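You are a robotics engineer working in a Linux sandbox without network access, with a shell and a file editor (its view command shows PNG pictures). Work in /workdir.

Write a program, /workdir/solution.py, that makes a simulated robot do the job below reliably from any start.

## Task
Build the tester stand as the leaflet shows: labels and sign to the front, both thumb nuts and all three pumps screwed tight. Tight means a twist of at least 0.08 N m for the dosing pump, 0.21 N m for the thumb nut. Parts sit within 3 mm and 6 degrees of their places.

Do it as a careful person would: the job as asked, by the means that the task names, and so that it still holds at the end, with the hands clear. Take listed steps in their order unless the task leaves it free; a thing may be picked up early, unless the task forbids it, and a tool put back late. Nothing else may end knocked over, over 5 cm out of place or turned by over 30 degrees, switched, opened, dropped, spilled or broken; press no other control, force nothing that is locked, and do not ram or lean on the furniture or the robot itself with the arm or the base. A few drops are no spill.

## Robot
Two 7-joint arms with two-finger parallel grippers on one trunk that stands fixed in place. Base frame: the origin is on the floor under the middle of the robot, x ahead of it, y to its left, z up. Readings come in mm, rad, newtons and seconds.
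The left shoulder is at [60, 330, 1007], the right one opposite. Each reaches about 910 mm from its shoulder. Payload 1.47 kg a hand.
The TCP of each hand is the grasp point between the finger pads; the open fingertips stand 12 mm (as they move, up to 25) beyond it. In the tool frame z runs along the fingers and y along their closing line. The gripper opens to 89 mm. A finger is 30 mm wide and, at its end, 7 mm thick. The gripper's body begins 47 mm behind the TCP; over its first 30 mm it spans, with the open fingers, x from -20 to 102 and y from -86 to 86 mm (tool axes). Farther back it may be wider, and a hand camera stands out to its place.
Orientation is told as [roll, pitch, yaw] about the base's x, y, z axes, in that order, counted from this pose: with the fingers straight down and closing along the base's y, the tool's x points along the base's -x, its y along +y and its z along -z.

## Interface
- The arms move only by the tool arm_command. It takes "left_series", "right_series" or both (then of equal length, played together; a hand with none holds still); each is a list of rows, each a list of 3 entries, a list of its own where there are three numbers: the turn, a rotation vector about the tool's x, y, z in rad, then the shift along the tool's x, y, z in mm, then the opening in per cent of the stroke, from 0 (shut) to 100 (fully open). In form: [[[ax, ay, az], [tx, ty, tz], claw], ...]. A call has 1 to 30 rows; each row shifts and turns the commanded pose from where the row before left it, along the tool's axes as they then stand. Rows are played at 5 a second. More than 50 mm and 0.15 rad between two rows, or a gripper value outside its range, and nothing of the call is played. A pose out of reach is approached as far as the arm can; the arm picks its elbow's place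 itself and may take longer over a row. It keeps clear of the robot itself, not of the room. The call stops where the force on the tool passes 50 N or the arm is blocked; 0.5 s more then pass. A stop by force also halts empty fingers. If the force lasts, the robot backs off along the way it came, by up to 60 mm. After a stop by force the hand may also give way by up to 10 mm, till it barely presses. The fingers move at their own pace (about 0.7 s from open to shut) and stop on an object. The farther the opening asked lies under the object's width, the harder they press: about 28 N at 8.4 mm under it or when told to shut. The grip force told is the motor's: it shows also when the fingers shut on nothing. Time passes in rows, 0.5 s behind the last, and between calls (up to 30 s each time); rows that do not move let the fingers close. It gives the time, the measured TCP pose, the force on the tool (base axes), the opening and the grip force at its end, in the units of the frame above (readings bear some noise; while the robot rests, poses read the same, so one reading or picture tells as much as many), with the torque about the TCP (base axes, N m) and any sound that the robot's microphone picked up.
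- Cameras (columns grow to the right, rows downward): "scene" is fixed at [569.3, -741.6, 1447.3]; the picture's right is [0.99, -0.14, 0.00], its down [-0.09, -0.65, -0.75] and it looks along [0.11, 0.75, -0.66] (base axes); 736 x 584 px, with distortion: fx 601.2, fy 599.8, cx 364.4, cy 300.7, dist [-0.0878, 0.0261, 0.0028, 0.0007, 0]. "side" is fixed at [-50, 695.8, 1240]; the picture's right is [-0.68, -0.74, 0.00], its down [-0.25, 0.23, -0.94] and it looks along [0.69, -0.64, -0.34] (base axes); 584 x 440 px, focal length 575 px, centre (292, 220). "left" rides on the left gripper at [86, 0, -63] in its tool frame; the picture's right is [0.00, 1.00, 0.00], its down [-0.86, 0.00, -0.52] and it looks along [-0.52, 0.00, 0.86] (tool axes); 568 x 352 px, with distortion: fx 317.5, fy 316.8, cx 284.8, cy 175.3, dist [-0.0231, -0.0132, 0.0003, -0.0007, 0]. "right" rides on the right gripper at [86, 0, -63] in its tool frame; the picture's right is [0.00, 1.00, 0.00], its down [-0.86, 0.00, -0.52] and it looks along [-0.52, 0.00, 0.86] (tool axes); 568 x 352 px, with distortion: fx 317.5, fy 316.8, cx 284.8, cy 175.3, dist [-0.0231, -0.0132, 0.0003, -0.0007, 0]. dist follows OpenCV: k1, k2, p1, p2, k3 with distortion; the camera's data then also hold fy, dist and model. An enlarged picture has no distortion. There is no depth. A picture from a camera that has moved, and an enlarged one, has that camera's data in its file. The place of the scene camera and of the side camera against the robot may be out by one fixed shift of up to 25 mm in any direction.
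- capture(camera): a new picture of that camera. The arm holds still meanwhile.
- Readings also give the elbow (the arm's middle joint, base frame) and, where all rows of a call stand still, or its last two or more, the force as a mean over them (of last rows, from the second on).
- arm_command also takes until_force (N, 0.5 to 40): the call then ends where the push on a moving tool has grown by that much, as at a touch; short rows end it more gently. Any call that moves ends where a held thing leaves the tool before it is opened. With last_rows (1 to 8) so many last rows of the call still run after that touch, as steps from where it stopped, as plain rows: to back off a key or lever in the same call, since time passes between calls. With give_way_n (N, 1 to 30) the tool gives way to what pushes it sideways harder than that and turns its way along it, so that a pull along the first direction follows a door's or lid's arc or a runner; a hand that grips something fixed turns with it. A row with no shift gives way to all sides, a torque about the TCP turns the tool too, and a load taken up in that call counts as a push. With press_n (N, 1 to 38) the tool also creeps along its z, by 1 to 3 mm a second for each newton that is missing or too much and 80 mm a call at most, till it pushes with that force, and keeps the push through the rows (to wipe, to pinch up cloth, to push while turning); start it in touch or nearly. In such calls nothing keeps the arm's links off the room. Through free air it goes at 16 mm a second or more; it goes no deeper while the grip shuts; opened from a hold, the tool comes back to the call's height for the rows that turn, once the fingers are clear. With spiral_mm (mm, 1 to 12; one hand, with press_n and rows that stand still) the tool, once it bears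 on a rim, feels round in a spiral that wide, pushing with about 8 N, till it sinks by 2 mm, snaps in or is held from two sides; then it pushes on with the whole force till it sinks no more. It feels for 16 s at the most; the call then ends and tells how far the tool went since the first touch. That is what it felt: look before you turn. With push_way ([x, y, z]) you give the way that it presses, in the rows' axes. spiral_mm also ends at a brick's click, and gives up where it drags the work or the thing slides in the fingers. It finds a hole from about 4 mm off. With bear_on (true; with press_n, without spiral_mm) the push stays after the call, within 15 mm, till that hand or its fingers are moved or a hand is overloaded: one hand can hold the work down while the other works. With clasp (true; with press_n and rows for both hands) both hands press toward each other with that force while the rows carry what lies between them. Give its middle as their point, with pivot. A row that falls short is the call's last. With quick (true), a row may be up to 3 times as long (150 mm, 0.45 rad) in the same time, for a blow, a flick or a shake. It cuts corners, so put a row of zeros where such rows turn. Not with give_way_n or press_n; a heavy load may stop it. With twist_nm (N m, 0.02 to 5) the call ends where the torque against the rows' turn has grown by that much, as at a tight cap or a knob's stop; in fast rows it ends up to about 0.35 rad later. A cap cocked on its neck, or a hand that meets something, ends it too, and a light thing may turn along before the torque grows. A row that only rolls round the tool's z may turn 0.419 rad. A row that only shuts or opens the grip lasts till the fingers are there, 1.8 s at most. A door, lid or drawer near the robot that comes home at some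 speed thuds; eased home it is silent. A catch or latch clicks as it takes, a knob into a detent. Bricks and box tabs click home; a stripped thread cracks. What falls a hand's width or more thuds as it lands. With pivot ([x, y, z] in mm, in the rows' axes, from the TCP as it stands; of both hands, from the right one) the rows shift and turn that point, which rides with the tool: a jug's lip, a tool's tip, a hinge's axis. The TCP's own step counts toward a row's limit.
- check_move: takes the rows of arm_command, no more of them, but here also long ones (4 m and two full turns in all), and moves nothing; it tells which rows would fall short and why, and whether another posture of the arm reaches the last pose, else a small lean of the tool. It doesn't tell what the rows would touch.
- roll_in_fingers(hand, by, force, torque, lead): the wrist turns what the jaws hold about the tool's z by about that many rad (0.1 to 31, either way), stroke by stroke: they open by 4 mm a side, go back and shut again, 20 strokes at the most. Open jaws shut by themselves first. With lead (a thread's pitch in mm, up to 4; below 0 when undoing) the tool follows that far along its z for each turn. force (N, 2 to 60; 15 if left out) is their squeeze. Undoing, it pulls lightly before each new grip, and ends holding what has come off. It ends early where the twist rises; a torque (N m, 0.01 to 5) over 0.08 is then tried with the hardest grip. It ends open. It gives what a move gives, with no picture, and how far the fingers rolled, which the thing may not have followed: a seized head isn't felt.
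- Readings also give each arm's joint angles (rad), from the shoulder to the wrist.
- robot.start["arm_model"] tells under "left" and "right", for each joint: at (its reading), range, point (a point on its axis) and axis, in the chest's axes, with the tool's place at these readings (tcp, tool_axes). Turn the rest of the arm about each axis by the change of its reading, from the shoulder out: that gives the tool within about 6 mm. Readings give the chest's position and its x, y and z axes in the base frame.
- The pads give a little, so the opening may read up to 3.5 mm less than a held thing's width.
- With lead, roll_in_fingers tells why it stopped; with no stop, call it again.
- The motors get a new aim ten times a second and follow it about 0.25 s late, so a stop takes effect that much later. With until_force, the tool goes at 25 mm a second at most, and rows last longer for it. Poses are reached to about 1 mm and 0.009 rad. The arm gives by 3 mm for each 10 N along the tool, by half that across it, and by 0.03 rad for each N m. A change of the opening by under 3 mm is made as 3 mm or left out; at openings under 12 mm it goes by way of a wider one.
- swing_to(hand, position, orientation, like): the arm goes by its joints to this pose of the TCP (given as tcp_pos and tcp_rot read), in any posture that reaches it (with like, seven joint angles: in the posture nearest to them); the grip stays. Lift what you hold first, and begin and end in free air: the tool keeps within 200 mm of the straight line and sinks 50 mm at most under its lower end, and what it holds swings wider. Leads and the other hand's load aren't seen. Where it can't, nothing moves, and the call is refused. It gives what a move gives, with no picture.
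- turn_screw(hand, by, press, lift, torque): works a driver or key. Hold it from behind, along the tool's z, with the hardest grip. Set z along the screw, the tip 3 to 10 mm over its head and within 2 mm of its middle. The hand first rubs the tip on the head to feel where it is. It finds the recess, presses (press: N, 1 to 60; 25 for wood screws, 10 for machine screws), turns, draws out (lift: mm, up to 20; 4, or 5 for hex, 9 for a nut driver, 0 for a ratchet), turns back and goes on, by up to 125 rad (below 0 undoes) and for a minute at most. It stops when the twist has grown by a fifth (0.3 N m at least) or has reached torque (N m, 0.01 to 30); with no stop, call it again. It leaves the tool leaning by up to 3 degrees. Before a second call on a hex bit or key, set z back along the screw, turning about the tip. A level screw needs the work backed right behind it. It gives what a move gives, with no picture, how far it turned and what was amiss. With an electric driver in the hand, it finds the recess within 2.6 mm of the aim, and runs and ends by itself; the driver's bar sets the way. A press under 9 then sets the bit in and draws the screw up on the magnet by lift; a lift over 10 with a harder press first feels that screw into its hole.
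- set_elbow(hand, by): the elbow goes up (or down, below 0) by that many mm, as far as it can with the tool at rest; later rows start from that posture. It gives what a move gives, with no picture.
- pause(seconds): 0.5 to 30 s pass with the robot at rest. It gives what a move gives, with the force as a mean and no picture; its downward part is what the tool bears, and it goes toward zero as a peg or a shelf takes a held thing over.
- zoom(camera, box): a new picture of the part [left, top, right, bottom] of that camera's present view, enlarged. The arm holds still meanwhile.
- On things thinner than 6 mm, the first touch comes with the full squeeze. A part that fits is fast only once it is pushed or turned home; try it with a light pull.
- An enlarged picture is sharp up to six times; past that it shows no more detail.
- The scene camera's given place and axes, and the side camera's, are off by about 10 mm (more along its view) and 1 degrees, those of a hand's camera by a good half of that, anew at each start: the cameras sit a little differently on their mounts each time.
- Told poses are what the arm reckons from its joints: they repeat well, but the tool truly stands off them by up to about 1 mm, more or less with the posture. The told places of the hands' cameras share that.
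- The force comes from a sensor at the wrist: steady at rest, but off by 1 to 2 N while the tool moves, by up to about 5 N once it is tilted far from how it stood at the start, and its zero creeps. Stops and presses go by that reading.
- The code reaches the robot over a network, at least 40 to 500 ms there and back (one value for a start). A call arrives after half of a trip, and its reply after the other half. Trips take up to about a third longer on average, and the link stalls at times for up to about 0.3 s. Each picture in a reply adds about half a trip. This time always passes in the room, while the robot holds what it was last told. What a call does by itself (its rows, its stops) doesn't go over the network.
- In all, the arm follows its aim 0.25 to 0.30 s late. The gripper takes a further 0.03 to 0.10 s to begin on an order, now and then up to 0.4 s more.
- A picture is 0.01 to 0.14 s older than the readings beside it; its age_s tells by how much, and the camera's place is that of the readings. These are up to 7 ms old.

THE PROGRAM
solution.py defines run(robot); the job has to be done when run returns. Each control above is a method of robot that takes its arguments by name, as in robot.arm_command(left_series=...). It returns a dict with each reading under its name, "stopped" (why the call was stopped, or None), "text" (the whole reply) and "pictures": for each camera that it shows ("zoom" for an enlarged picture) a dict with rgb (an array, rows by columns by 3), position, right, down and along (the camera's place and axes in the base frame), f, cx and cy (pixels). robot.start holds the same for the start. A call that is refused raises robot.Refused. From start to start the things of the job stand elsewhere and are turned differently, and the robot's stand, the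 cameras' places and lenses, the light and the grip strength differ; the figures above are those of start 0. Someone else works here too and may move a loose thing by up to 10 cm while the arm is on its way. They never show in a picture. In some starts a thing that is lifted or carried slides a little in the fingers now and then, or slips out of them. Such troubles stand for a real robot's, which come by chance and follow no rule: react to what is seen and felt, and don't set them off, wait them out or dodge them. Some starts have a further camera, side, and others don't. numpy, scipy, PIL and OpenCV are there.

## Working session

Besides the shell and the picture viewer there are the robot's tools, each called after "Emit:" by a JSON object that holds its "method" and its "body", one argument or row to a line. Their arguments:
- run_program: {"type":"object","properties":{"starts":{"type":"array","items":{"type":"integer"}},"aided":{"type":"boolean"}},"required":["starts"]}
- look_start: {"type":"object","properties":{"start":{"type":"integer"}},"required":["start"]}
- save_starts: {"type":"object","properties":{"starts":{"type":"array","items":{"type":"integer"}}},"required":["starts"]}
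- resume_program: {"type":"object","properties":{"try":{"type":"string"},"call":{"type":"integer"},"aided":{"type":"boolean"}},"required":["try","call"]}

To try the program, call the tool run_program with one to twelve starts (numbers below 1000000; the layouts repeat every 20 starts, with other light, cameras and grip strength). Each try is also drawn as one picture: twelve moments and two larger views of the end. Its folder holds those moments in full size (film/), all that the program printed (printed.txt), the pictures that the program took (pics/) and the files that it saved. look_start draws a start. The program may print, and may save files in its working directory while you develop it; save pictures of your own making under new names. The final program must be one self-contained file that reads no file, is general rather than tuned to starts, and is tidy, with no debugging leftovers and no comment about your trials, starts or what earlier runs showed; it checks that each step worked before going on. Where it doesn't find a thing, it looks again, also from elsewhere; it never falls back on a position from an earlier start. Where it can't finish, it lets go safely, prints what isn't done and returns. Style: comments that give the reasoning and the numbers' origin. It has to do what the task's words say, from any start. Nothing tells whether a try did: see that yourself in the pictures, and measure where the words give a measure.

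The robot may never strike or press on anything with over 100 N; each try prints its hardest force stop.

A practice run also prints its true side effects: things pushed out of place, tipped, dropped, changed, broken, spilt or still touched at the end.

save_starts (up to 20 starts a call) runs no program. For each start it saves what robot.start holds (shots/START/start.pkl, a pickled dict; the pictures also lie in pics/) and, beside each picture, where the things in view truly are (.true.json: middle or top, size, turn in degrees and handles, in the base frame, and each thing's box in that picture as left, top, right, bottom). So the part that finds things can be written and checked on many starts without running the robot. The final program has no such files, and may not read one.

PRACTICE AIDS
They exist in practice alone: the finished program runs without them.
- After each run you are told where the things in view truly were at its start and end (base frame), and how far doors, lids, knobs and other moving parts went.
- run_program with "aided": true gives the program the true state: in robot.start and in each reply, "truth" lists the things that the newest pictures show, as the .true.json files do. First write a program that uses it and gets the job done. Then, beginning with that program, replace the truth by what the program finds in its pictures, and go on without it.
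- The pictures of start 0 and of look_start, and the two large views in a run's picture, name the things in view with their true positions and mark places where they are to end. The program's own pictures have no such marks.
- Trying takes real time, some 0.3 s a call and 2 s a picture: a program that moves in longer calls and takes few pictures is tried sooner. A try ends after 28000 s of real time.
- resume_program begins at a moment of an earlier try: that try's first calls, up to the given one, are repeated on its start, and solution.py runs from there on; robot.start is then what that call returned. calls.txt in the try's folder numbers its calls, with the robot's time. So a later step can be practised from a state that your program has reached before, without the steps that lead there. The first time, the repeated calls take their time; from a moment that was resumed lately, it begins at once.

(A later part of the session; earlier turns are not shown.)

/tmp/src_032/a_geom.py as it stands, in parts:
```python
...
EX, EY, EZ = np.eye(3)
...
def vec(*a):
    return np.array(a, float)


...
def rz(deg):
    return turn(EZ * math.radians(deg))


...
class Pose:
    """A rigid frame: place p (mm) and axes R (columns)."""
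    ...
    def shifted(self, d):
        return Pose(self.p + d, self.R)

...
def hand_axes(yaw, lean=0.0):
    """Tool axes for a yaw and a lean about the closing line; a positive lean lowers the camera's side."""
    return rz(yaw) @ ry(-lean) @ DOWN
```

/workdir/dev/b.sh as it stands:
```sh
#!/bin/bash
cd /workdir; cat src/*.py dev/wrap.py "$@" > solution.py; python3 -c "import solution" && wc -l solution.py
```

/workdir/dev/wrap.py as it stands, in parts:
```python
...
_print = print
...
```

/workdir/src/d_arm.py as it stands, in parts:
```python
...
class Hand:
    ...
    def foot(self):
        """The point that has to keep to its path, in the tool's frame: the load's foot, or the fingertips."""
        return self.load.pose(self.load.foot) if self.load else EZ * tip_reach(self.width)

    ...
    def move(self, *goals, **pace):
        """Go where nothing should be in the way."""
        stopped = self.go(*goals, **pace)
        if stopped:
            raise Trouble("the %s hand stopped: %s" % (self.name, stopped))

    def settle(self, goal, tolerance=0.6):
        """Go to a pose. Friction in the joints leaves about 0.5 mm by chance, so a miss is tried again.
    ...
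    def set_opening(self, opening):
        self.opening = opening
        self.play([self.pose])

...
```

Emit:
{"method": "run_program", "body": {
  "starts": [47,48,49,50,51,52,53,54,55,56,57,58]
}}

```text
start 47: the program ran to its end; ended at 1288 s after 597 calls; force stops 0; side effects: none; picture: runs/033_start47/film.png
truly, at the start (base frame, mm): tester bottle middle [594.0, 295.0, 792.0], turned -61.0 degrees; tester bottle middle [575.0, 397.0, 792.0], turned -75.0 degrees; tester bottle middle [591.0, 191.0, 792.0], turned -93.0 degrees; locking plate middle [685.0, 330.0, 758.0], turned -90.0 degrees; drip tray middle [677.0, -334.0, 749.0], turned -94.0 degrees; tester sign middle [770.0, 290.0, 841.0], turned -90.0 degrees; dosing pump middle [748.0, -230.0, 812.0], turned -90.0 degrees; dosing pump middle [748.0, -300.0, 812.0], turned -90.0 degrees; dosing pump middle [748.0, -370.0, 812.0], turned -90.0 degrees; thumb nut middle [558.0, -221.0, 748.0], turned -102.0 degrees; thumb nut middle [585.0, -284.0, 748.0], turned -68.0 degrees
truly, at the end (base frame, mm): tester bottle middle [710.0, 72.0, 806.0], turned -92.0 degrees; tester bottle middle [710.0, 0.0, 806.0], turned -91.0 degrees; tester bottle middle [710.0, -72.0, 806.0], turned -92.0 degrees; locking plate middle [711.0, -1.0, 839.0], turned -90.0 degrees; drip tray middle [659.0, -1.0, 763.0], turned -90.0 degrees; tester sign middle [762.0, 0.0, 849.0], turned -90.0 degrees; dosing pump middle [703.0, 72.0, 827.0], turned -91.0 degrees; dosing pump middle [703.0, 1.0, 827.0], turned -96.0 degrees; dosing pump middle [703.0, -72.0, 827.0], turned -91.0 degrees; thumb nut middle [710.0, 126.0, 850.0], turned -142.0 degrees; thumb nut middle [710.0, -126.0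, 850.0], turned -98.0 degrees; tester stand base middle [700.0, 0.0, 801.0], turned -90.0 degrees; leaflet middle [969.0, -76.0, 873.0], turned -82.0 degrees
[334] trouble: the dosing pump stopped 7.6 mm above its seat
[494] trouble: the sign is not in its seat
[527] trouble: the sign is not in its seat
[560] trouble: the sign is not in its seat
[560] trouble: no hand can take the sign where it is
[567] trouble: the sign is not where it was
[569] trouble: no hand can take the sign where it is
[574] trouble: the sign is not where it was
[577] trouble: no hand can take the sign where it is
[587] trouble: no hand can take the sign where it is
[597] trouble: no hand can take the sign where it is
GAVE UP the sign could not be fitted
calls 597 shots 81 wall 1549

start 48: the program ran to its end; ended at 1295 s after 617 calls; force stops 0; side effects: ts sign is still touched; picture: runs/033_start48/film.png
truly, at the start (base frame, mm): tester bottle middle [568.0, 293.0, 792.0], turned -95.0 degrees; tester bottle middle [571.0, 422.0, 792.0], turned -112.0 degrees; tester bottle middle [606.0, 198.0, 792.0], turned -80.0 degrees; locking plate middle [685.0, 330.0, 758.0], turned -90.0 degrees; drip tray middle [634.0, -264.0, 749.0], turned -99.0 degrees; tester sign middle [770.0, 290.0, 841.0], turned -90.0 degrees; dosing pump middle [748.0, -230.0, 812.0], turned -90.0 degrees; dosing pump middle [748.0, -300.0, 812.0], turned -90.0 degrees; dosing pump middle [748.0, -370.0, 812.0], turned -90.0 degrees; thumb nut middle [536.0, -256.0, 748.0], turned -116.0 degrees; thumb nut middle [565.0, -336.0, 748.0], turned -87.0 degrees; tester stand base middle [700.0, 0.0, 801.0], turned -90.0 degrees
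truly, at the end (base frame, mm): tester bottle middle [710.0, 72.0, 806.0], turned -92.0 degrees; tester bottle middle [710.0, 0.0, 806.0], turned -92.0 degrees; tester bottle middle [710.0, -72.0, 806.0], turned -92.0 degrees; locking plate middle [711.0, -1.0, 839.0], turned -90.0 degrees; drip tray middle [659.0, 1.0, 763.0], turned -90.0 degrees; tester sign middle [762.0, 0.0, 849.0], turned -90.0 degrees; dosing pump middle [704.0, 72.0, 827.0], turned -92.0 degrees; dosing pump middle [703.0, 0.0, 827.0], turned -92.0 degrees; dosing pump middle [703.0, -72.0, 827.0], turned -92.0 degrees; thumb nut middle [710.0, 126.0, 850.0], turned -139.0 degrees; thumb nut middle [710.0, -126.0, 850.0], turned -115.0 degrees; tester stand base middle [700.0, 0.0, 801.0], turned -90.0 degrees; leaflet middle [979.0, -114.0, 873.0], turned -88.0 degrees
[208] trouble: the thumb nut stopped 12.6 mm above its seat
[491] trouble: the sign is not in its seat
[522] trouble: the sign is not in its seat
[555] trouble: the sign is not in its seat
[588] trouble: the sign is not in its seat
[588] trouble: no hand can take the sign where it is
[594] trouble: the sign is not where it was
[596] trouble: no hand can take the sign where it is
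[603] trouble: the sign is not where it was
[606] trouble: no hand can take the sign where it is
[617] trouble: the fingers met something above the sign
GAVE UP the sign could not be fitted
calls 617 shots 82 wall 1534

start 49: the program ran to its end; ended at 1080 s after 502 calls; force stops 0; side effects: none; picture: runs/033_start49/film.png
truly, at the start (base frame, mm): tester bottle middle [562.0, 318.0, 792.0], turned -97.0 degrees; tester bottle middle [563.0, 417.0, 792.0], turned -112.0 degrees; tester bottle middle [568.0, 149.0, 792.0], turned -98.0 degrees; locking plate middle [685.0, 330.0, 758.0], turned -90.0 degrees; drip tray middle [668.0, -313.0, 749.0], turned -89.0 degrees; tester sign middle [770.0, 290.0, 841.0], turned -90.0 degrees; dosing pump middle [748.0, -230.0, 812.0], turned -90.0 degrees; dosing pump middle [748.0, -300.0, 812.0], turned -90.0 degrees; dosing pump middle [748.0, -370.0, 812.0], turned -90.0 degrees; thumb nut middle [563.0, -177.0, 748.0], turned -124.0 degrees; thumb nut middle [554.0, -309.0, 748.0], turned -112.0 degrees
truly, at the end (base frame, mm): tester bottle middle [710.0, 72.0, 806.0], turned -92.0 degrees; tester bottle middle [710.0, 0.0, 806.0], turned -91.0 degrees; tester bottle middle [710.0, -72.0, 806.0], turned -92.0 degrees; locking plate middle [710.0, 0.0, 839.0], turned -90.0 degrees; drip tray middle [659.0, 1.0, 763.0], turned -90.0 degrees; tester sign middle [762.0, 0.0, 849.0], turned -90.0 degrees; dosing pump middle [703.0, 72.0, 827.0], turned -91.0 degrees; dosing pump middle [703.0, 0.0, 827.0], turned -90.0 degrees; dosing pump middle [703.0, -72.0, 827.0], turned -91.0 degrees; thumb nut middle [710.0, 126.0, 850.0], turned -151.0 degrees; thumb nut middle [710.0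, -126.0, 850.0], turned -140.0 degrees; tester stand base middle [700.0, 0.0, 801.0], turned -90.0 degrees; leaflet middle [1032.0, 5.0, 873.0], turned -91.0 degrees
[128] trouble: the fingers shut to 14.4 mm on the thumb nut
[458] trouble: the sign is not in its seat
[458] trouble: no hand can take the sign where it is
[464] trouble: the sign is not where it was
[466] trouble: no hand can take the sign where it is
[471] trouble: the sign is not where it was
[474] trouble: no hand can take the sign where it is
[479] trouble: the sign is not where it was
[482] trouble: no hand can take the sign where it is
[492] trouble: no hand can take the sign where it is
[502] trouble: no hand can take the sign where it is
GAVE UP the sign could not be fitted
calls 502 shots 73 wall 1306

start 50: the program ran to its end; ended at 468 s after 197 calls; force stops 0; side effects: none; picture: runs/033_start50/film.png
truly, at the start (base frame, mm): tester bottle middle [546.0, 310.0, 792.0], turned -98.0 degrees; tester bottle middle [575.0, 417.0, 792.0], turned -125.0 degrees; tester bottle middle [574.0, 198.0, 792.0], turned -82.0 degrees; locking plate middle [685.0, 330.0, 758.0], turned -90.0 degrees; drip tray middle [643.0, -266.0, 749.0], turned -96.0 degrees; tester sign middle [770.0, 290.0, 841.0], turned -90.0 degrees; dosing pump middle [748.0, -230.0, 812.0], turned -90.0 degrees; dosing pump middle [748.0, -300.0, 812.0], turned -90.0 degrees; dosing pump middle [748.0, -370.0, 812.0], turned -90.0 degrees; thumb nut middle [580.0, -206.0, 748.0], turned -103.0 degrees; thumb nut middle [540.0, -260.0, 748.0], turned -112.0 degrees; tester stand base middle [700.0, 0.0, 801.0], turned -90.0 degrees
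truly, at the end (base frame, mm): tester bottle middle [711.0, 71.0, 806.0], turned -90.0 degrees; tester bottle middle [710.0, -1.0, 806.0], turned -90.0 degrees; tester bottle middle [710.0, -72.0, 806.0], turned -90.0 degrees; locking plate middle [632.0, 285.0, 746.0], turned -100.0 degrees; drip tray middle [659.0, 1.0, 763.0], turned -90.0 degrees; tester sign middle [772.0, 290.0, 841.0], turned -90.0 degrees; dosing pump middle [748.0, -230.0, 812.0], turned -90.0 degrees; dosing pump middle [748.0, -300.0, 812.0], turned -90.0 degrees; dosing pump middle [748.0, -370.0, 812.0], turned -90.0 degrees; thumb nut middle [580.0, -206.0, 748.0], turned -103.0 degrees; thumb nut middle [540.0, -260.0, 748.0], turned -112.0 degrees; tester stand base middle [700.0, 0.0, 801.0], turned -90.0 degrees; leaflet middle [948.0, 56.0, 873.0], turned -107.0 degrees
[113] trouble: the left hand stopped: stopped in row 9 (left hand): the held thing left the tool; the commanded pose
[140] trouble: the fingers shut to 35.9 mm on the locking plate
[167] trouble: the fingers shut to 35.9 mm on the locking plate
[173] trouble: no hand can take the locking plate where it is
[177] trouble: no hand can take the locking plate where it is
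[181] trouble: no hand can take the locking plate where it is
[185] trouble: no hand can take the locking plate where it is
[189] trouble: no hand can take the locking plate where it is
[193] trouble: no hand can take the locking plate where it is
[197] trouble: no hand can take the locking plate where it is
GAVE UP the locking plate could not be fitted
calls 197 shots 56 wall 529

start 51: the program ran to its end; ended at 1161 s after 504 calls; force stops 0; side effects: none; picture: runs/033_start51/film.png
truly, at the start (base frame, mm): tester bottle middle [582.0, 298.0, 792.0], turned -103.0 degrees; tester bottle middle [546.0, 394.0, 792.0], turned -86.0 degrees; tester bottle middle [571.0, 140.0, 792.0], turned -90.0 degrees; locking plate middle [685.0, 330.0, 758.0], turned -90.0 degrees; drip tray middle [672.0, -257.0, 749.0], turned -88.0 degrees; tester sign middle [770.0, 290.0, 841.0], turned -90.0 degrees; dosing pump middle [748.0, -230.0, 812.0], turned -90.0 degrees; dosing pump middle [748.0, -300.0, 812.0], turned -90.0 degrees; dosing pump middle [748.0, -370.0, 812.0], turned -90.0 degrees; thumb nut middle [585.0, -216.0, 748.0], turned -67.0 degrees; thumb nut middle [556.0, -266.0, 748.0], turned -85.0 degrees; tester stand base middle [700.0, 0.0, 801.0], turned -90.0 degrees
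truly, at the end (base frame, mm): tester bottle middle [710.0, 72.0, 806.0], turned -92.0 degrees; tester bottle middle [710.0, 0.0, 806.0], turned -91.0 degrees; tester bottle middle [710.0, -72.0, 806.0], turned -92.0 degrees; locking plate middle [710.0, 0.0, 839.0], turned -90.0 degrees; drip tray middle [658.0, 1.0, 763.0], turned -90.0 degrees; tester sign middle [762.0, 0.0, 849.0], turned -90.0 degrees; dosing pump middle [703.0, 72.0, 827.0], turned -92.0 degrees; dosing pump middle [703.0, 0.0, 827.0], turned -91.0 degrees; dosing pump middle [703.0, -72.0, 827.0], turned -91.0 degrees; thumb nut middle [710.0, 126.0, 850.0], turned -98.0 degrees; thumb nut middle [710.0, -126.0, 850.0], turned -113.0 degrees; tester stand base middle [700.0, 0.0, 801.0], turned -90.0 degrees; leaflet middle [1040.0, 81.0, 873.0], turned -99.0 degrees
[125] trouble: the fingers shut to 14.8 mm on the thumb nut
[469] trouble: the sign is not in its seat
[469] trouble: no hand can take the sign where it is
[475] trouble: the sign is not where it was
[477] trouble: no hand can take the sign where it is
[484] trouble: no hand can take the sign where it is
[488] trouble: the sign is not where it was
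[491] trouble: no hand can take the sign where it is
[496] trouble: the sign is not where it was
[499] trouble: no hand can take the sign where it is
[504] trouble: no hand can take the sign where it is
GAVE UP the sign could not be fitted
calls 504 shots 71 wall 1361

start 52: the program ran to its end; ended at 1372 s after 609 calls; force stops 0; side effects: none; picture: runs/033_start52/film.png
truly, at the start (base frame, mm): tester bottle middle [564.0, 304.0, 792.0], turned -64.0 degrees; tester bottle middle [574.0, 433.0, 792.0], turned -112.0 degrees; tester bottle middle [596.0, 191.0, 792.0], turned -102.0 degrees; locking plate middle [685.0, 330.0, 758.0], turned -90.0 degrees; drip tray middle [681.0, -312.0, 749.0], turned -92.0 degrees; tester sign middle [770.0, 290.0, 841.0], turned -90.0 degrees; dosing pump middle [748.0, -230.0, 812.0], turned -90.0 degrees; dosing pump middle [748.0, -300.0, 812.0], turned -90.0 degrees; dosing pump middle [748.0, -370.0, 812.0], turned -90.0 degrees; thumb nut middle [565.0, -232.0, 748.0], turned -117.0 degrees; thumb nut middle [524.0, -281.0, 748.0], turned -88.0 degrees
truly, at the end (base frame, mm): tester bottle middle [710.0, 72.0, 806.0], turned -92.0 degrees; tester bottle middle [710.0, -1.0, 806.0], turned -91.0 degrees; tester bottle middle [710.0, -72.0, 806.0], turned -92.0 degrees; locking plate middle [710.0, -2.0, 839.0], turned -90.0 degrees; drip tray middle [659.0, -1.0, 763.0], turned -90.0 degrees; tester sign middle [762.0, 0.0, 849.0], turned -90.0 degrees; dosing pump middle [703.0, 72.0, 827.0], turned -91.0 degrees; dosing pump middle [703.0, 0.0, 827.0], turned -91.0 degrees; dosing pump middle [703.0, -72.0, 827.0], turned -92.0 degrees; thumb nut middle [710.0, 126.0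, 850.0], turned -139.0 degrees; thumb nut middle [710.0, -126.0, 850.0], turned -123.0 degrees; tester stand base middle [700.0, 0.0, 801.0], turned -90.0 degrees; leaflet middle [974.0, -125.0, 873.0], turned -88.0 degrees
[111] trouble: the left hand stopped: stopped in row 11 (left hand): the held thing left the tool; the commanded pos
[119] trouble: the locking plate is not where it was
[132] trouble: the left hand stopped: stopped in row 4 (left hand): the held thing left the tool; the commanded pose
[144] trouble: the fingers shut to 36.0 mm on the locking plate
[514] trouble: the sign is not in its seat
[547] trouble: the sign is not in its seat
[581] trouble: the sign is not in its seat
[581] trouble: no hand can take the sign where it is
[588] trouble: the sign is not where it was
[590] trouble: no hand can take the sign where it is
[596] trouble: the sign is not where it was
[599] trouble: no hand can take the sign where it is
[606] trouble: the sign is not where it was
[609] trouble: no hand can take the sign where it is
GAVE UP the sign could not be fitted
calls 609 shots 87 wall 1619

start 53: the program ran to its end; ended at 999 s after 479 calls; force stops 0; side effects: none; picture: runs/033_start53/film.png
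truly, at the start (base frame, mm): tester bottle middle [556.0, 307.0, 792.0], turned -67.0 degrees; tester bottle middle [563.0, 403.0, 792.0], turned -116.0 degrees; tester bottle middle [558.0, 123.0, 792.0], turned -114.0 degrees; locking plate middle [685.0, 330.0, 758.0], turned -90.0 degrees; drip tray middle [653.0, -301.0, 749.0], turned -88.0 degrees; tester sign middle [770.0, 290.0, 841.0], turned -90.0 degrees; dosing pump middle [748.0, -230.0, 812.0], turned -90.0 degrees; dosing pump middle [748.0, -300.0, 812.0], turned -90.0 degrees; dosing pump middle [748.0, -370.0, 812.0], turned -90.0 degrees; thumb nut middle [576.0, -225.0, 748.0], turned -114.0 degrees; thumb nut middle [531.0, -307.0, 748.0], turned -97.0 degrees; tester stand base middle [700.0, 0.0, 801.0], turned -90.0 degrees
truly, at the end (base frame, mm): tester bottle middle [710.0, 72.0, 806.0], turned -92.0 degrees; tester bottle middle [710.0, 0.0, 806.0], turned -91.0 degrees; tester bottle middle [710.0, -72.0, 806.0], turned -92.0 degrees; locking plate middle [711.0, 0.0, 839.0], turned -90.0 degrees; drip tray middle [659.0, 1.0, 763.0], turned -90.0 degrees; tester sign middle [757.0, 0.0, 849.0], turned -90.0 degrees; dosing pump middle [703.0, 72.0, 827.0], turned -89.0 degrees; dosing pump middle [703.0, 0.0, 827.0], turned -91.0 degrees; dosing pump middle [703.0, -72.0, 827.0], turned -92.0 degrees; thumb nut middle [710.0, 126.0, 850.0], turned -127.0 degrees; thumb nut middle [710.0, -126.0, 850.0], turned -130.0 degrees
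[211] trouble: the thumb nut stopped 13.7 mm above its seat
calls 479 shots 54 wall 1267

start 54: the program ran to its end; ended at 1250 s after 556 calls; force stops 0; side effects: none; picture: runs/033_start54/film.png
truly, at the start (base frame, mm): tester bottle middle [592.0, 315.0, 792.0], turned -90.0 degrees; tester bottle middle [554.0, 395.0, 792.0], turned -131.0 degrees; tester bottle middle [561.0, 223.0, 792.0], turned -71.0 degrees; locking plate middle [685.0, 330.0, 758.0], turned -90.0 degrees; drip tray middle [653.0, -332.0, 749.0], turned -94.0 degrees; tester sign middle [770.0, 290.0, 841.0], turned -90.0 degrees; dosing pump middle [748.0, -230.0, 812.0], turned -90.0 degrees; dosing pump middle [748.0, -300.0, 812.0], turned -90.0 degrees; dosing pump middle [748.0, -370.0, 812.0], turned -90.0 degrees; thumb nut middle [589.0, -239.0, 748.0], turned -58.0 degrees; thumb nut middle [538.0, -299.0, 748.0], turned -91.0 degrees
truly, at the end (base frame, mm): tester bottle middle [710.0, 72.0, 806.0], turned -91.0 degrees; tester bottle middle [710.0, 0.0, 806.0], turned -91.0 degrees; tester bottle middle [710.0, -72.0, 806.0], turned -91.0 degrees; locking plate middle [711.0, 0.0, 839.0], turned -90.0 degrees; drip tray middle [659.0, 1.0, 763.0], turned -90.0 degrees; tester sign middle [772.0, 290.0, 841.0], turned -90.0 degrees; dosing pump middle [703.0, 73.0, 827.0], turned -96.0 degrees; dosing pump middle [704.0, 0.0, 827.0], turned -92.0 degrees; dosing pump middle [704.0, -72.0, 827.0], turned -92.0 degrees; thumb nut middle [710.0, 126.0, 850.0], turned -96.0 degrees; thumb nut middle [711.0, -126.0, 850.0], turned -122.0 degrees; tester stand base middle [700.0, 0.0, 801.0], turned -90.0 degrees; leaflet middle [985.0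, 123.0, 873.0], turned -70.0 degrees
[59] trouble: the orange bottle stopped 4.9 mm above its seat
[222] trouble: the thumb nut stopped 12.4 mm above its seat
[415] trouble: the dosing pump stopped 5.0 mm above its seat
[428] trouble: the dosing pump stopped 3.8 mm above its seat
[441] trouble: the dosing pump stopped 3.7 mm above its seat
[454] trouble: the dosing pump stopped 4.2 mm above its seat
[466] trouble: the dosing pump stopped 4.3 mm above its seat
[528] trouble: the stand can't be made out
[535] trouble: the stand can't be made out
[542] trouble: the stand can't be made out
[549] trouble: the stand can't be made out
[556] trouble: the stand can't be made out
GAVE UP the dosing pump could not be fitted
calls 556 shots 61 wall 1545

start 55: the program ran to its end; ended at 901 s after 450 calls; force stops 0; side effects: none; picture: runs/033_start55/film.png
truly, at the start (base frame, mm): tester bottle middle [586.0, 317.0, 792.0], turned -107.0 degrees; tester bottle middle [552.0, 394.0, 792.0], turned -83.0 degrees; tester bottle middle [563.0, 150.0, 792.0], turned -84.0 degrees; locking plate middle [685.0, 330.0, 758.0], turned -90.0 degrees; drip tray middle [678.0, -286.0, 749.0], turned -92.0 degrees; tester sign middle [770.0, 290.0, 841.0], turned -90.0 degrees; dosing pump middle [748.0, -230.0, 812.0], turned -90.0 degrees; dosing pump middle [748.0, -300.0, 812.0], turned -90.0 degrees; dosing pump middle [748.0, -370.0, 812.0], turned -90.0 degrees; thumb nut middle [532.0, -169.0, 748.0], turned -125.0 degrees; thumb nut middle [598.0, -239.0, 748.0], turned -72.0 degrees; tester stand base middle [700.0, 0.0, 801.0], turned -90.0 degrees
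truly, at the end (base frame, mm): tester bottle middle [710.0, 72.0, 806.0], turned -92.0 degrees; tester bottle middle [710.0, 0.0, 806.0], turned -91.0 degrees; tester bottle middle [710.0, -72.0, 806.0], turned -92.0 degrees; locking plate middle [711.0, -1.0, 839.0], turned -90.0 degrees; drip tray middle [659.0, 0.0, 763.0], turned -90.0 degrees; tester sign middle [757.0, 0.0, 849.0], turned -90.0 degrees; dosing pump middle [703.0, 72.0, 827.0], turned -91.0 degrees; dosing pump middle [703.0, 0.0, 827.0], turned -90.0 degrees; dosing pump middle [703.0, -72.0, 827.0], turned -92.0 degrees; thumb nut middle [710.0, 126.0, 850.0], turned -136.0 degrees; thumb nut middle [710.0, -126.0, 850.0], turned -103.0 degrees
[191] trouble: the thumb nut stopped 6.9 mm above its seat
calls 450 shots 52 wall 1190

start 56: the program ran to its end; ended at 1140 s after 634 calls; force stops 1, the hardest at 56 N; side effects: none; picture: runs/033_start56/film.png
truly, at the start (base frame, mm): tester bottle middle [578.0, 288.0, 792.0], turned -100.0 degrees; tester bottle middle [595.0, 357.0, 792.0], turned -98.0 degrees; tester bottle middle [583.0, 154.0, 792.0], turned -88.0 degrees; locking plate middle [685.0, 330.0, 758.0], turned -90.0 degrees; drip tray middle [680.0, -269.0, 749.0], turned -89.0 degrees; tester sign middle [770.0, 290.0, 841.0], turned -90.0 degrees; dosing pump middle [748.0, -230.0, 812.0], turned -90.0 degrees; dosing pump middle [748.0, -300.0, 812.0], turned -90.0 degrees; dosing pump middle [748.0, -370.0, 812.0], turned -90.0 degrees; thumb nut middle [541.0, -176.0, 748.0], turned -105.0 degrees; thumb nut middle [581.0, -315.0, 748.0], turned -68.0 degrees; tester stand base middle [700.0, 0.0, 801.0], turned -90.0 degrees
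truly, at the end (base frame, mm): tester bottle middle [710.0, 72.0, 806.0], turned -90.0 degrees; tester bottle middle [709.0, 0.0, 806.0], turned -91.0 degrees; tester bottle middle [708.0, -72.0, 806.0], turned -91.0 degrees; locking plate middle [709.0, -1.0, 839.0], turned -90.0 degrees; drip tray middle [658.0, 1.0, 763.0], turned -91.0 degrees; tester sign middle [772.0, 290.0, 841.0], turned -90.0 degrees; dosing pump middle [748.0, -230.0, 812.0], turned -90.0 degrees; dosing pump middle [748.0, -300.0, 812.0], turned -90.0 degrees; dosing pump middle [748.0, -370.0, 812.0], turned -90.0 degrees; thumb nut middle [541.0, -176.0, 748.0], turned -105.0 degrees; thumb nut middle [707.0, -126.0, 850.0], turned -114.0 degrees; tester stand base middle [699.0, 0.0, 801.0], turned -91.0 degrees; leaflet middle [997.0, -101.0, 873.0], turned -80.0 degrees
[133] trouble: the thumb nut stopped 12.9 mm above its seat
[146] trouble: the thumb nut stopped 12.6 mm above its seat
[159] trouble: the thumb nut stopped 13.5 mm above its seat
[595] trouble: the right hand stopped: stopped in row 2 (right hand): the force on the tool passed its limit at 56 N
[599] trouble: the right hand stopped: fell short of its pose
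[606] trouble: the stand can't be made out
[613] trouble: the stand can't be made out
[620] trouble: the stand can't be made out
[627] trouble: the stand can't be made out
[634] trouble: the stand can't be made out
GAVE UP the thumb nut could not be fitted
calls 634 shots 34 wall 1851

start 57: the program ran to its end; ended at 1286 s after 587 calls; force stops 0; side effects: none; picture: runs/033_start57/film.png
truly, at the start (base frame, mm): tester bottle middle [595.0, 301.0, 792.0], turned -98.0 degrees; tester bottle middle [594.0, 372.0, 792.0], turned -114.0 degrees; tester bottle middle [558.0, 213.0, 792.0], turned -78.0 degrees; locking plate middle [685.0, 330.0, 758.0], turned -90.0 degrees; drip tray middle [620.0, -292.0, 749.0], turned -93.0 degrees; tester sign middle [770.0, 290.0, 841.0], turned -90.0 degrees; dosing pump middle [748.0, -230.0, 812.0], turned -90.0 degrees; dosing pump middle [748.0, -300.0, 812.0], turned -90.0 degrees; dosing pump middle [748.0, -370.0, 812.0], turned -90.0 degrees; thumb nut middle [541.0, -251.0, 748.0], turned -91.0 degrees; thumb nut middle [555.0, -326.0, 748.0], turned -90.0 degrees; tester stand base middle [700.0, 0.0, 801.0], turned -90.0 degrees
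truly, at the end (base frame, mm): tester bottle middle [710.0, 72.0, 806.0], turned -92.0 degrees; tester bottle middle [710.0, 0.0, 806.0], turned -92.0 degrees; tester bottle middle [710.0, -72.0, 806.0], turned -92.0 degrees; locking plate middle [710.0, 0.0, 839.0], turned -90.0 degrees; drip tray middle [659.0, 1.0, 763.0], turned -90.0 degrees; tester sign middle [762.0, 0.0, 849.0], turned -90.0 degrees; dosing pump middle [703.0, 72.0, 827.0], turned -92.0 degrees; dosing pump middle [703.0, 0.0, 827.0], turned -91.0 degrees; dosing pump middle [703.0, -72.0, 827.0], turned -91.0 degrees; thumb nut middle [710.0, 126.0, 850.0], turned -120.0 degrees; thumb nut middle [710.0, -126.0, 850.0], turned -119.0 degrees; tester stand base middle [700.0, 0.0, 801.0], turned -90.0 degrees; leaflet middle [961.0, 58.0, 873.0], turned -89.0 degrees
[401] trouble: the dosing pump stopped 4.4 mm above its seat
[493] trouble: the sign is not in its seat
[529] trouble: the sign is not in its seat
[565] trouble: the sign is not in its seat
[565] trouble: no hand can take the sign where it is
[568] trouble: no hand can take the sign where it is
[572] trouble: the sign is not where it was
[575] trouble: no hand can take the sign where it is
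[581] trouble: the sign is not where it was
[584] trouble: no hand can take the sign where it is
[587] trouble: no hand can take the sign where it is
GAVE UP the sign could not be fitted
calls 587 shots 76 wall 1549

start 58: the program ran to its end; ended at 1329 s after 535 calls; force stops 0; side effects: none; picture: runs/033_start58/film.png
truly, at the start (base frame, mm): tester bottle middle [576.0, 302.0, 792.0], turned -68.0 degrees; tester bottle middle [596.0, 429.0, 792.0], turned -122.0 degrees; tester bottle middle [544.0, 205.0, 792.0], turned -102.0 degrees; locking plate middle [685.0, 330.0, 758.0], turned -90.0 degrees; drip tray middle [676.0, -307.0, 749.0], turned -82.0 degrees; tester sign middle [770.0, 290.0, 841.0], turned -90.0 degrees; dosing pump middle [748.0, -230.0, 812.0], turned -90.0 degrees; dosing pump middle [748.0, -300.0, 812.0], turned -90.0 degrees; dosing pump middle [748.0, -370.0, 812.0], turned -90.0 degrees; thumb nut middle [580.0, -207.0, 748.0], turned -108.0 degrees; thumb nut middle [555.0, -351.0, 748.0], turned -68.0 degrees; tester stand base middle [700.0, 0.0, 801.0], turned -90.0 degrees
truly, at the end (base frame, mm): tester bottle middle [710.0, 72.0, 806.0], turned -92.0 degrees; tester bottle middle [710.0, 0.0, 806.0], turned -92.0 degrees; tester bottle middle [710.0, -72.0, 806.0], turned -92.0 degrees; locking plate middle [711.0, 0.0, 839.0], turned -90.0 degrees; drip tray middle [659.0, 1.0, 763.0], turned -90.0 degrees; tester sign middle [762.0, 0.0, 849.0], turned -90.0 degrees; dosing pump middle [703.0, 72.0, 827.0], turned -92.0 degrees; dosing pump middle [703.0, 0.0, 827.0], turned -91.0 degrees; dosing pump middle [703.0, -72.0, 827.0], turned -92.0 degrees; thumb nut middle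 [710.0, 126.0, 850.0], turned -144.0 degrees; thumb nut middle [710.0, -126.0, 850.0], turned -95.0 degrees; tester stand base middle [700.0, 0.0, 801.0], turned -90.0 degrees; leaflet middle [950.0, -56.0, 873.0], turned -88.0 degrees
[474] trouble: the sign is not in its seat
[507] trouble: the sign is not in its seat
[507] trouble: no hand can take the sign where it is
[513] trouble: the sign is not where it was
[515] trouble: no hand can take the sign where it is
[518] trouble: no hand can take the sign where it is
[525] trouble: no hand can take the sign where it is
[527] trouble: no hand can take the sign where it is
[532] trouble: the sign is not where it was
[535] trouble: no hand can take the sign where it is
GAVE UP the sign could not be fitted
calls 535 shots 71 wall 1542
```

```bash
cd /workdir; T() { grep -v "# refine\|# arc" | sed 's/ q\[[^]]*\]//; s/ t=[0-9.]*//; s/arm_ //; s/ M\[[^]]*\]//' | cut -c1-170; }; awk '/==== STEP sign/{c++} c>=1' runs/033_start49/trace.txt | T | head -60; echo; awk '/==== STEP sign/{c++} c>=1' runs/033_start53/trace.txt | T | tail -16
```

```text
   # ==== STEP sign call 428
429 l n=17  (770.0, 245.2, 997.5; yaw 89.6, tilt 49.3) F[-0.6 -0.6 -0.7] w=88.8
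430 capt l shot 50
431 l n=1  (770.0, 245.1, 997.7; yaw 89.5, tilt 49.3) F[-0.5 -0.4 -0.5] w=15.6
432 l n=2  (772.6, 245.3, 982.3; yaw 89.6, tilt 49.6) F[-0.6 -0.4 -0.5] w=15.6
433 l n=15 {'until_force': 4.0} (774.0, 247.1, 925.7; yaw 89.5, tilt 49.5) F[-0.6 -0.2 -0.5] w=15.6
434 l n=1  (771.4, 247.1, 925.8; yaw 89.7, tilt 49.5) F[-4.9  0.1  0.5] w=4.5
435 l n=9 {'until_force': 12.0} (770.1, 245.5, 956.9; yaw 89.0, tilt 49.9) F[-0.6 -0.7 -1.4] w=3.9
436 l n=15  (749.8, -48.5, 969.6; yaw 89.9, tilt 47.6) F[-0.4 -0.2 -1.4] w=3.9
437 capt l shot 51
   # align None cpu 0.2 (700.5, 0.6, 740.2; yaw -0.1, tilt 0.0)
438 r n=21  (627.4, -78.4, 1005.5; yaw 35.2, tilt 29.0) F[1.2 0.1 0.6] w=88.8
439 capt r shot 52
440 r n=21  (478.5, -399.9, 1021.7; yaw 179.8, tilt 0.2) F[ 0.  -0.1 -0.1] w=88.8
   # align None cpu 0.5 (700.5, 0.6, 740.1; yaw -0.1, tilt 0.0)
   # sight ('sign', (-166.1, -0.2, 84.0; yaw 90.4, tilt 49.9)) None cpu 1.1 
441 l n=3  (751.1, -46.0, 956.2; yaw 90.3, tilt 47.7) F[-0.6 -0.6 -1.3] w=3.9
442 l n=4 {'until_force': 3.0} (752.1, -46.2, 947.7; yaw 90.3, tilt 47.5) F[-1.2 -0.6 -1.3] w=3.9
443 l n=6  (751.4, -50.4, 947.4; yaw 90.4, tilt 47.4) F[-1.  -0.4 -1.1] w=3.9
444 l n=6 {'until_force': 3.0} (754.3, -45.1, 933.9; yaw 90.0, tilt 48.9) F[-0.2  0.3  0.7] w=3.9
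   # short sign 0 -1.9
445 l n=1  (754.3, -45.4, 933.0; yaw 90.0, tilt 48.9) F[-0.5 -0.7 -0.6] w=15.9
446 l n=1  (754.3, -45.4, 933.1; yaw 90.0, tilt 48.9) F[-0.6 -0.5 -0.8] w=30.0
447 l n=8  (757.9, 57.9, 939.7; yaw 90.2, tilt 50.0) F[-1.  -0.4 -0.8] w=30.0
448 l n=1  (757.8, 57.7, 939.6; yaw 90.2, tilt 50.0) F[-0.7 -0.5 -0.6] w=3.9
449 l n=1  (757.8, 57.7, 939.6; yaw 90.2, tilt 50.0) F[-0.9 -0.5 -0.7] w=30.0
450 l n=5  (757.1, 58.2, 1010.1; yaw 90.3, tilt 50.0) F[-0.4 -0.8 -0.9] w=30.0
451 l n=17  (649.8, -2.5, 972.8; yaw 0.1, tilt 24.1) F[ 0.2 -1.  -0.6] w=88.5
452 capt l shot 53
   # align None cpu 0.3 (700.4, -0.9, 740.8; yaw -0.2, tilt 0.0)
   # check sign False 6.0 -1.1 (1.1, -0.3, -1.2; yaw -0.1, tilt 3.0)
453 l n=26  (480.3, 400.5, 1022.5; yaw 179.9, tilt 0.0) F[ 0.1 -1.1 -0.6] w=88.5
454 r n=20  (667.9, -66.4, 977.5; yaw 39.9, tilt 24.1) F[1.4 0.6 0.4] w=88.8
455 capt r shot 54
   # align None cpu 0.7 (700.4, -0.9, 740.9; yaw -0.2, tilt 0.0)
   # check sign False 5.0 -0.8 (-0.3, 0.1, -1.1; yaw -0.5, tilt 3.2)
456 r n=20  (480.2, -400.7, 1022.5; yaw -180.0, tilt 0.2) F[0.7 0.2 0.1] w=88.8
457 l n=20  (672.3, 65.6, 973.1; yaw -39.8, tilt 23.9) F[-0.2 -0.9 -1. ] w=88.5
458 capt l shot 55
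   # align None cpu 1.0 (700.3, -0.9, 741.0; yaw -0.1, tilt 0.0)
   # check sign False 5.1 -0.8 (-0.1, -0.3, -1.0; yaw 0.1, tilt 3.1)
   # PRINT trouble: the sign is not in its seat
   # PRINT trouble: no hand can take the sign where it is
459 l n=30  (641.1, 17.3, 984.7; yaw 96.6, tilt 9.3) F[-0.4 -1.4 -0.7] w=88.5
460 l n=14  (628.6, -3.3, 990.5; yaw -0.3, tilt 3.9) F[-0.3 -1.2  0.2] w=88.5
461 capt l shot 56
   # find ('sign', (797.6, -89.0, 744.9; yaw 71.5, tilt 0.0)) True cpu 1.7 
462 l n=26  (479.1, 399.9, 1021.5; yaw -180.0, tilt 0.1) F[ 0.  -0.9 -0.4] w=88.5
463 r n=12  (838.8, -101.7, 997.5; yaw 161.6, tilt 50.1) F[1.  0.6 1. ] w=88.8
464 capt r shot 57
   # PRINT trouble: the sign is not where it was
465 r n=29  (664.9, -77.1, 993.9; yaw -0.0, tilt 4.1) F[ 0.5 -0.1 -0.2] w=88.8
466 capt r shot 58
   # find ('sign', (783.0, 90.9, 738.9; yaw -51.3, tilt 0.0)) True cpu 1.8 
   # PRINT trouble: no hand can take the sign where it is
467 r n=26  (480.7, -400.7, 1022.3; yaw 180.0, tilt 0.4) F[0.5 0.  0. ] w=88.8
468 l n=26  (654.0, 88.0, 989.1; yaw -0.0, tilt 3.7) F[-0.2 -1.  -0.2] w=88.5
469 capt l shot 59
   # find ('sign', (787.3, -95.8, 738.9; yaw 50.9, tilt 0.0)) True cpu 1.8 
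470 l n=22  (821.1, -123.2, 990.5; yaw 141.1, tilt 54.4) F[-0.2 -0.6 -1.1] w=88.5

467 l n=5 {'until_force': 3.0} (753.8, -46.2, 936.6; yaw 90.0, tilt 49.6) F[-0.2  0.6  0.2] w=4.1 STOP stopped in row 3 (left hand): the force on the tool changed by as m
   # short sign 0 -0.4
468 l n=1  (753.9, -46.7, 936.7; yaw 90.0, tilt 49.6) F[-0.1 -0.3  0.1] w=15.9
469 l n=1  (753.8, -46.7, 936.7; yaw 90.0, tilt 49.6) F[-0.2 -0.3  0.4] w=30.0
470 l n=8  (756.2, 56.6, 942.5; yaw 90.3, tilt 50.2) F[-0.6 -0.1  0.4] w=30.0
471 l n=2  (757.6, 56.2, 941.1; yaw 90.0, tilt 49.9) F[-0.4 -0.5  0.7] w=30.0
472 l n=2  (757.5, 57.5, 942.1; yaw 90.0, tilt 49.9) F[-0.3 -0.4  0.4] w=30.0
473 l n=2  (757.6, 56.4, 941.4; yaw 90.0, tilt 50.4) F[-0.3 -0.4  0.3] w=30.0
474 l n=1  (757.3, 56.3, 941.3; yaw 90.1, tilt 50.4) F[-0.5 -0.3  0.3] w=4.1
475 l n=1  (757.3, 56.3, 941.2; yaw 90.1, tilt 50.4) F[-0.2 -0.5  0.5] w=30.0
476 l n=5  (757.8, 56.3, 1011.6; yaw 90.2, tilt 49.9) F[-0.4 -0.3  0.3] w=30.0
477 l n=17  (644.0, -5.1, 982.4; yaw -0.0, tilt 23.7) F[-0.3 -0.3  0.3] w=88.8
478 capt l shot 53
   # align None cpu 0.3 (700.0, 0.4, 740.4; yaw -0.2, tilt 0.0)
   # check sign False 0.5 -0.6 (0.2, -0.0, -0.7; yaw 0.1, tilt 0.2)
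479 l n=26  (479.9, 399.9, 1020.8; yaw 179.9, tilt 0.2) F[ 0.2 -0.6  0.2] w=88.8
```

```bash
cd /workdir && cat > dev/x4.py <<'E'
def experiment(job):
    h=job.hands[0]; R=h.robot
    def tr():
        t=[t for t in R.capture(camera='scene')['truth']['things' if 0 else slice(None)] if 'sign' in t['name']] if 0 else None
        r=R._r.capture(camera='scene')['truth']
        r=r['things'] if isinstance(r,dict) else r
        return [t for t in r if 'sign' in t['name']][0]
    _print(tr())
    h.load=None; h.opening=30
    up=Pose((757.5,57.7,939.6),hand_axes(90,-50))
    for dx,slow in ((0,0),(-1,0),(-2,0),(1,0),(0,1),(-1,1),(-2,1),(1,1)):
        h.settle(up.shifted(vec(dx,0,0)),0.4); a=tr()['centre']
        h.set_opening(-8); b=tr()['centre']; x=h.pose.p[0]; F=h.force.copy()
        if slow: h.set_opening(4.5); w=h.width
        h.set_opening(30); c=tr()['centre']; R.pause(seconds=5); d=tr()['centre']
        _print(dx,slow,round(x,1),F,a[0],b,c[0],d[0])
E
sed -i 's/_LOG.append((_N\[0\], hn, _state(_JOB\[0\]), r\[.pictures.\]\[hn\], r.get(.truth.)))/_LOG.append((_N[0], hn, _state(_JOB[0]), r["pictures"].get(hn), r.get("truth")))/' dev/wrap.py; python3 dev/res.py 033_start49 -1 dev/x4.py
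```

```text
1765 solution.py
resume 033_start49 call 502 [26, 47, 67, 83, 101, 121, 190, 256, 314, 369, 428, 502]
```

Emit:
{"method": "resume_program", "body": {
  "try": "033_start49",
  "call": 447,
  "aided": true
}}

```text
start 49: the program ran to its end; ended at 1000 s after 86 calls; force stops 0; side effects: none; picture: runs/034_start49/film.png
truly, at the start (base frame, mm): tester bottle middle [562.0, 318.0, 792.0], turned -97.0 degrees; tester bottle middle [563.0, 417.0, 792.0], turned -112.0 degrees; tester bottle middle [568.0, 149.0, 792.0], turned -98.0 degrees; locking plate middle [685.0, 330.0, 758.0], turned -90.0 degrees; drip tray middle [668.0, -313.0, 749.0], turned -89.0 degrees; tester sign middle [770.0, 290.0, 841.0], turned -90.0 degrees; dosing pump middle [748.0, -230.0, 812.0], turned -90.0 degrees; dosing pump middle [748.0, -300.0, 812.0], turned -90.0 degrees; dosing pump middle [748.0, -370.0, 812.0], turned -90.0 degrees; thumb nut middle [563.0, -177.0, 748.0], turned -124.0 degrees; thumb nut middle [554.0, -309.0, 748.0], turned -112.0 degrees
truly, at the end (base frame, mm): tester bottle middle [710.0, 72.0, 806.0], turned -92.0 degrees; tester bottle middle [710.0, 0.0, 806.0], turned -91.0 degrees; tester bottle middle [710.0, -72.0, 806.0], turned -92.0 degrees; locking plate middle [710.0, 0.0, 839.0], turned -90.0 degrees; drip tray middle [659.0, 1.0, 763.0], turned -90.0 degrees; tester sign middle [762.0, 0.0, 849.0], turned -90.0 degrees; dosing pump middle [703.0, 72.0, 827.0], turned -91.0 degrees; dosing pump middle [703.0, 0.0, 827.0], turned -90.0 degrees; dosing pump middle [703.0, -72.0, 827.0], turned -91.0 degrees; thumb nut middle [710.0, 126.0, 850.0], turned -151.0 degrees; thumb nut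 middle [710.0, -126.0, 850.0], turned -140.0 degrees; tester stand base middle [700.0, 0.0, 801.0], turned -90.0 degrees; leaflet middle [1032.0, 5.0, 873.0], turned -91.0 degrees
{'name': 'tester sign', 'centre': [755.0, 0.0, 849.0], 'size': [160.0, 4.0, 190.0], 'yaw': -90.0, 'tilt': 1, 'foot_top_z': [754.0, 944.0]}
0 0 757.7 [-0.7 -0.5 -0.6] 755.0 [757.0, 0.0, 849.0] 762.0 762.0
-1 0 756.6 [-0.4 -0.6 -0.6] 762.0 [757.0, 0.0, 849.0] 762.0 762.0
-2 0 755.8 [-0.2 -0.6 -0.6] 762.0 [756.0, 0.0, 849.0] 752.0 752.0
1 0 758.5 [-1.2 -0.9 -0.5] 752.0 [758.0, 0.0, 849.0] 762.0 762.0
0 1 757.3 [-0.5 -0.5 -0.7] 762.0 [757.0, 0.0, 849.0] 762.0 762.0
-1 1 756.1 [-0.4 -0.6 -1.1] 762.0 [756.0, 0.0, 849.0] 752.0 752.0
-2 1 756.3 [-0.1 -0.5 -0.5] 752.0 [757.0, 0.0, 849.0] 752.0 752.0
1 1 758.8 [-0.3 -0.5 -0.8] 752.0 [758.0, 0.0, 849.0] 762.0 762.0
calls 53 shots 0 wall 110
```

```bash
cd /workdir && cat > dev/x4.py <<'E'
def experiment(job):
    h=job.hands[0]; R=h.robot
    def tr():
        r=R._r.capture(camera='scene')['truth']
        r=r['things'] if isinstance(r,dict) else r
        return [t for t in r if 'sign' in t['name']][0]
    h.load=None; h.opening=30
    for dx,yaw in ((0,1),(0,-1),(-1,1),(1,1),(-1,-1),(1,-1),(0,2),(0,-2),(-2,1.5),(2,1.5),(-2,-1.5),(2,-1.5)):
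        mid=Pose((757.1,0,754)); up=mid@Pose((dx,0,0),rz(yaw))@Pose((0,57.7,939.6-754),hand_axes(90,-50))
        h.settle(up,0.4); a=tr()['centre']
        h.set_opening(-8); b=tr()['centre']; x=h.pose.p[0]; F=h.force.copy(); M=h.moment[2]; y=h.pose.yaw
        h.set_opening(30); c=tr()['centre']; R.pause(seconds=15); d=tr()['centre']
        _print(dx,yaw,round(x,1),round(y,1),F[0],M,a[0],b[0],c[0],d[0],d[2])
E
python3 dev/res.py 033_start49 -1 dev/x4.py
```

```text
1762 solution.py
resume 033_start49 call 502 [26, 47, 67, 83, 101, 121, 190, 256, 314, 369, 428, 502]
```

Emit:
{"method": "resume_program", "body": {
  "try": "033_start49",
  "call": 447,
  "aided": true
}}

```text
start 49: the program ran to its end; ended at 1164 s after 122 calls; force stops 0; side effects: none; picture: runs/035_start49/film.png
truly, at the start (base frame, mm): tester bottle middle [562.0, 318.0, 792.0], turned -97.0 degrees; tester bottle middle [563.0, 417.0, 792.0], turned -112.0 degrees; tester bottle middle [568.0, 149.0, 792.0], turned -98.0 degrees; locking plate middle [685.0, 330.0, 758.0], turned -90.0 degrees; drip tray middle [668.0, -313.0, 749.0], turned -89.0 degrees; tester sign middle [770.0, 290.0, 841.0], turned -90.0 degrees; dosing pump middle [748.0, -230.0, 812.0], turned -90.0 degrees; dosing pump middle [748.0, -300.0, 812.0], turned -90.0 degrees; dosing pump middle [748.0, -370.0, 812.0], turned -90.0 degrees; thumb nut middle [563.0, -177.0, 748.0], turned -124.0 degrees; thumb nut middle [554.0, -309.0, 748.0], turned -112.0 degrees
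truly, at the end (base frame, mm): tester bottle middle [710.0, 72.0, 806.0], turned -92.0 degrees; tester bottle middle [710.0, 0.0, 806.0], turned -91.0 degrees; tester bottle middle [710.0, -72.0, 806.0], turned -92.0 degrees; locking plate middle [710.0, 0.0, 839.0], turned -90.0 degrees; drip tray middle [659.0, 1.0, 763.0], turned -90.0 degrees; tester sign middle [758.0, 0.0, 849.0], turned -90.0 degrees; dosing pump middle [703.0, 72.0, 827.0], turned -91.0 degrees; dosing pump middle [703.0, 0.0, 827.0], turned -90.0 degrees; dosing pump middle [703.0, -72.0, 827.0], turned -91.0 degrees; thumb nut middle [710.0, 126.0, 850.0], turned -151.0 degrees; thumb nut middle [710.0, -126.0, 850.0], turned -140.0 degrees; tester stand base middle [700.0, 0.0, 801.0], turned -90.0 degrees; leaflet middle [1032.0, 5.0, 873.0], turned -91.0 degrees
0 1 756.4 90.5 0.3 -0.08 755.0 757.0 757.0 757.0 849.0
0 -1 758.3 89.5 -1.1 0.15 757.0 757.0 762.0 762.0 849.0
-1 1 754.9 90.8 1.4 -0.27 762.0 756.0 762.0 762.0 849.0
1 1 756.9 90.7 0.0 -0.1 762.0 757.0 757.0 757.0 849.0
-1 -1 757.0 89.4 -0.8 0.12 757.0 757.0 762.0 762.0 849.0
1 -1 759.2 89.4 -1.9 0.26 762.0 758.0 752.0 752.0 849.0
0 2 754.9 91.2 1.2 -0.38 752.0 756.0 752.0 752.0 849.0
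0 -2 760.0 88.8 -2.5 0.55 752.0 758.0 758.0 758.0 849.0
-2 1.5 754.0 90.9 1.5 -0.3 758.0 756.0 752.0 752.0 849.0
2 1.5 756.8 91.0 -0.8 -0.23 752.0 757.0 752.0 752.0 849.0
-2 -1.5 757.6 88.8 -0.7 0.5 752.0 757.0 762.0 762.0 849.0
2 -1.5 760.6 89.0 -2.4 0.43 762.0 758.0 758.0 758.0 849.0
calls 74 shots 0 wall 234
```

```bash
cd /workdir && cat > dev/x4.py <<'E'
def experiment(job):
    h=job.hands[0]; R=h.robot
    def tr():
        r=R._r.capture(camera='scene')['truth']
        r=r['things'] if isinstance(r,dict) else r
        return [t for t in r if 'sign' in t['name']][0]['centre'][0]
    h.load=None; h.set_opening(24)
    up=Pose((757.1,57.7,939.6),hand_axes(90,-50)); X=lambda d:up.shifted(EX*d)
    for past,s,step in ((2,1,1.0),(2,-1,1.0),(1,1,1.0),(1,-1,1.0),(3,1,1.0),(3,-1,1.0),(0,1,1.0),(0,-1,1.0),(2,1,0.5),(2,-1,0.5),(-1,1,.5),(-1,-1,.5)):
        h.move(X(-s*17),step=3.0); a=tr()
        h.move(X(0),step=5.0); h.move(X(s*(10+past)),step=step); b=tr(); x=h.pose(h.foot())[0]
        h.move(X(0),step=3.0); c=tr(); R.pause(seconds=8)
        _print(past,s,step,round(x-757.1-s*10,1),a,b,c,tr())
E
python3 dev/res.py 033_start49 -1 dev/x4.py
```

```text
1762 solution.py
resume 033_start49 call 502 [26, 47, 67, 83, 101, 121, 190, 256, 314, 369, 428, 502]
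```

Emit:
{"method": "resume_program", "body": {
  "try": "033_start49",
  "call": 447,
  "aided": true
}}

```text
start 49: the program ran to its end; ended at 1122 s after 110 calls; force stops 0; side effects: none; picture: runs/036_start49/film.png
truly, at the start (base frame, mm): tester bottle middle [562.0, 318.0, 792.0], turned -97.0 degrees; tester bottle middle [563.0, 417.0, 792.0], turned -112.0 degrees; tester bottle middle [568.0, 149.0, 792.0], turned -98.0 degrees; locking plate middle [685.0, 330.0, 758.0], turned -90.0 degrees; drip tray middle [668.0, -313.0, 749.0], turned -89.0 degrees; tester sign middle [770.0, 290.0, 841.0], turned -90.0 degrees; dosing pump middle [748.0, -230.0, 812.0], turned -90.0 degrees; dosing pump middle [748.0, -300.0, 812.0], turned -90.0 degrees; dosing pump middle [748.0, -370.0, 812.0], turned -90.0 degrees; thumb nut middle [563.0, -177.0, 748.0], turned -124.0 degrees; thumb nut middle [554.0, -309.0, 748.0], turned -112.0 degrees
truly, at the end (base frame, mm): tester bottle middle [710.0, 72.0, 806.0], turned -92.0 degrees; tester bottle middle [710.0, 0.0, 806.0], turned -91.0 degrees; tester bottle middle [710.0, -72.0, 806.0], turned -92.0 degrees; locking plate middle [710.0, 0.0, 839.0], turned -90.0 degrees; drip tray middle [659.0, 1.0, 763.0], turned -90.0 degrees; tester sign middle [752.0, 0.0, 849.0], turned -90.0 degrees; dosing pump middle [703.0, 72.0, 827.0], turned -91.0 degrees; dosing pump middle [703.0, 0.0, 827.0], turned -90.0 degrees; dosing pump middle [703.0, -72.0, 827.0], turned -91.0 degrees; thumb nut middle [710.0, 126.0, 850.0], turned -150.0 degrees; thumb nut middle [710.0, -126.0, 850.0], turned -139.0 degrees; tester stand base middle [700.0, 0.0, 801.0], turned -90.0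 degrees; leaflet middle [1032.0, 5.0, 873.0], turned -91.0 degrees
2 1 1.0 2.7 752.0 761.0 762.0 762.0
2 -1 1.0 -1.8 762.0 756.0 752.0 752.0
1 1 1.0 1.7 752.0 758.0 762.0 762.0
1 -1 1.0 -0.9 762.0 756.0 752.0 752.0
3 1 1.0 3.4 752.0 762.0 762.0 762.0
3 -1 1.0 -3.0 762.0 755.0 755.0 755.0
0 1 1.0 -0.6 752.0 758.0 757.0 757.0
0 -1 1.0 0.5 762.0 757.0 757.0 757.0
2 1 0.5 2.1 752.0 758.0 762.0 762.0
2 -1 0.5 -1.4 762.0 756.0 752.0 752.0
-1 1 0.5 -0.5 752.0 759.0 759.0 759.0
-1 -1 0.5 1.5 761.0 752.0 752.0 752.0
calls 62 shots 0 wall 262
```

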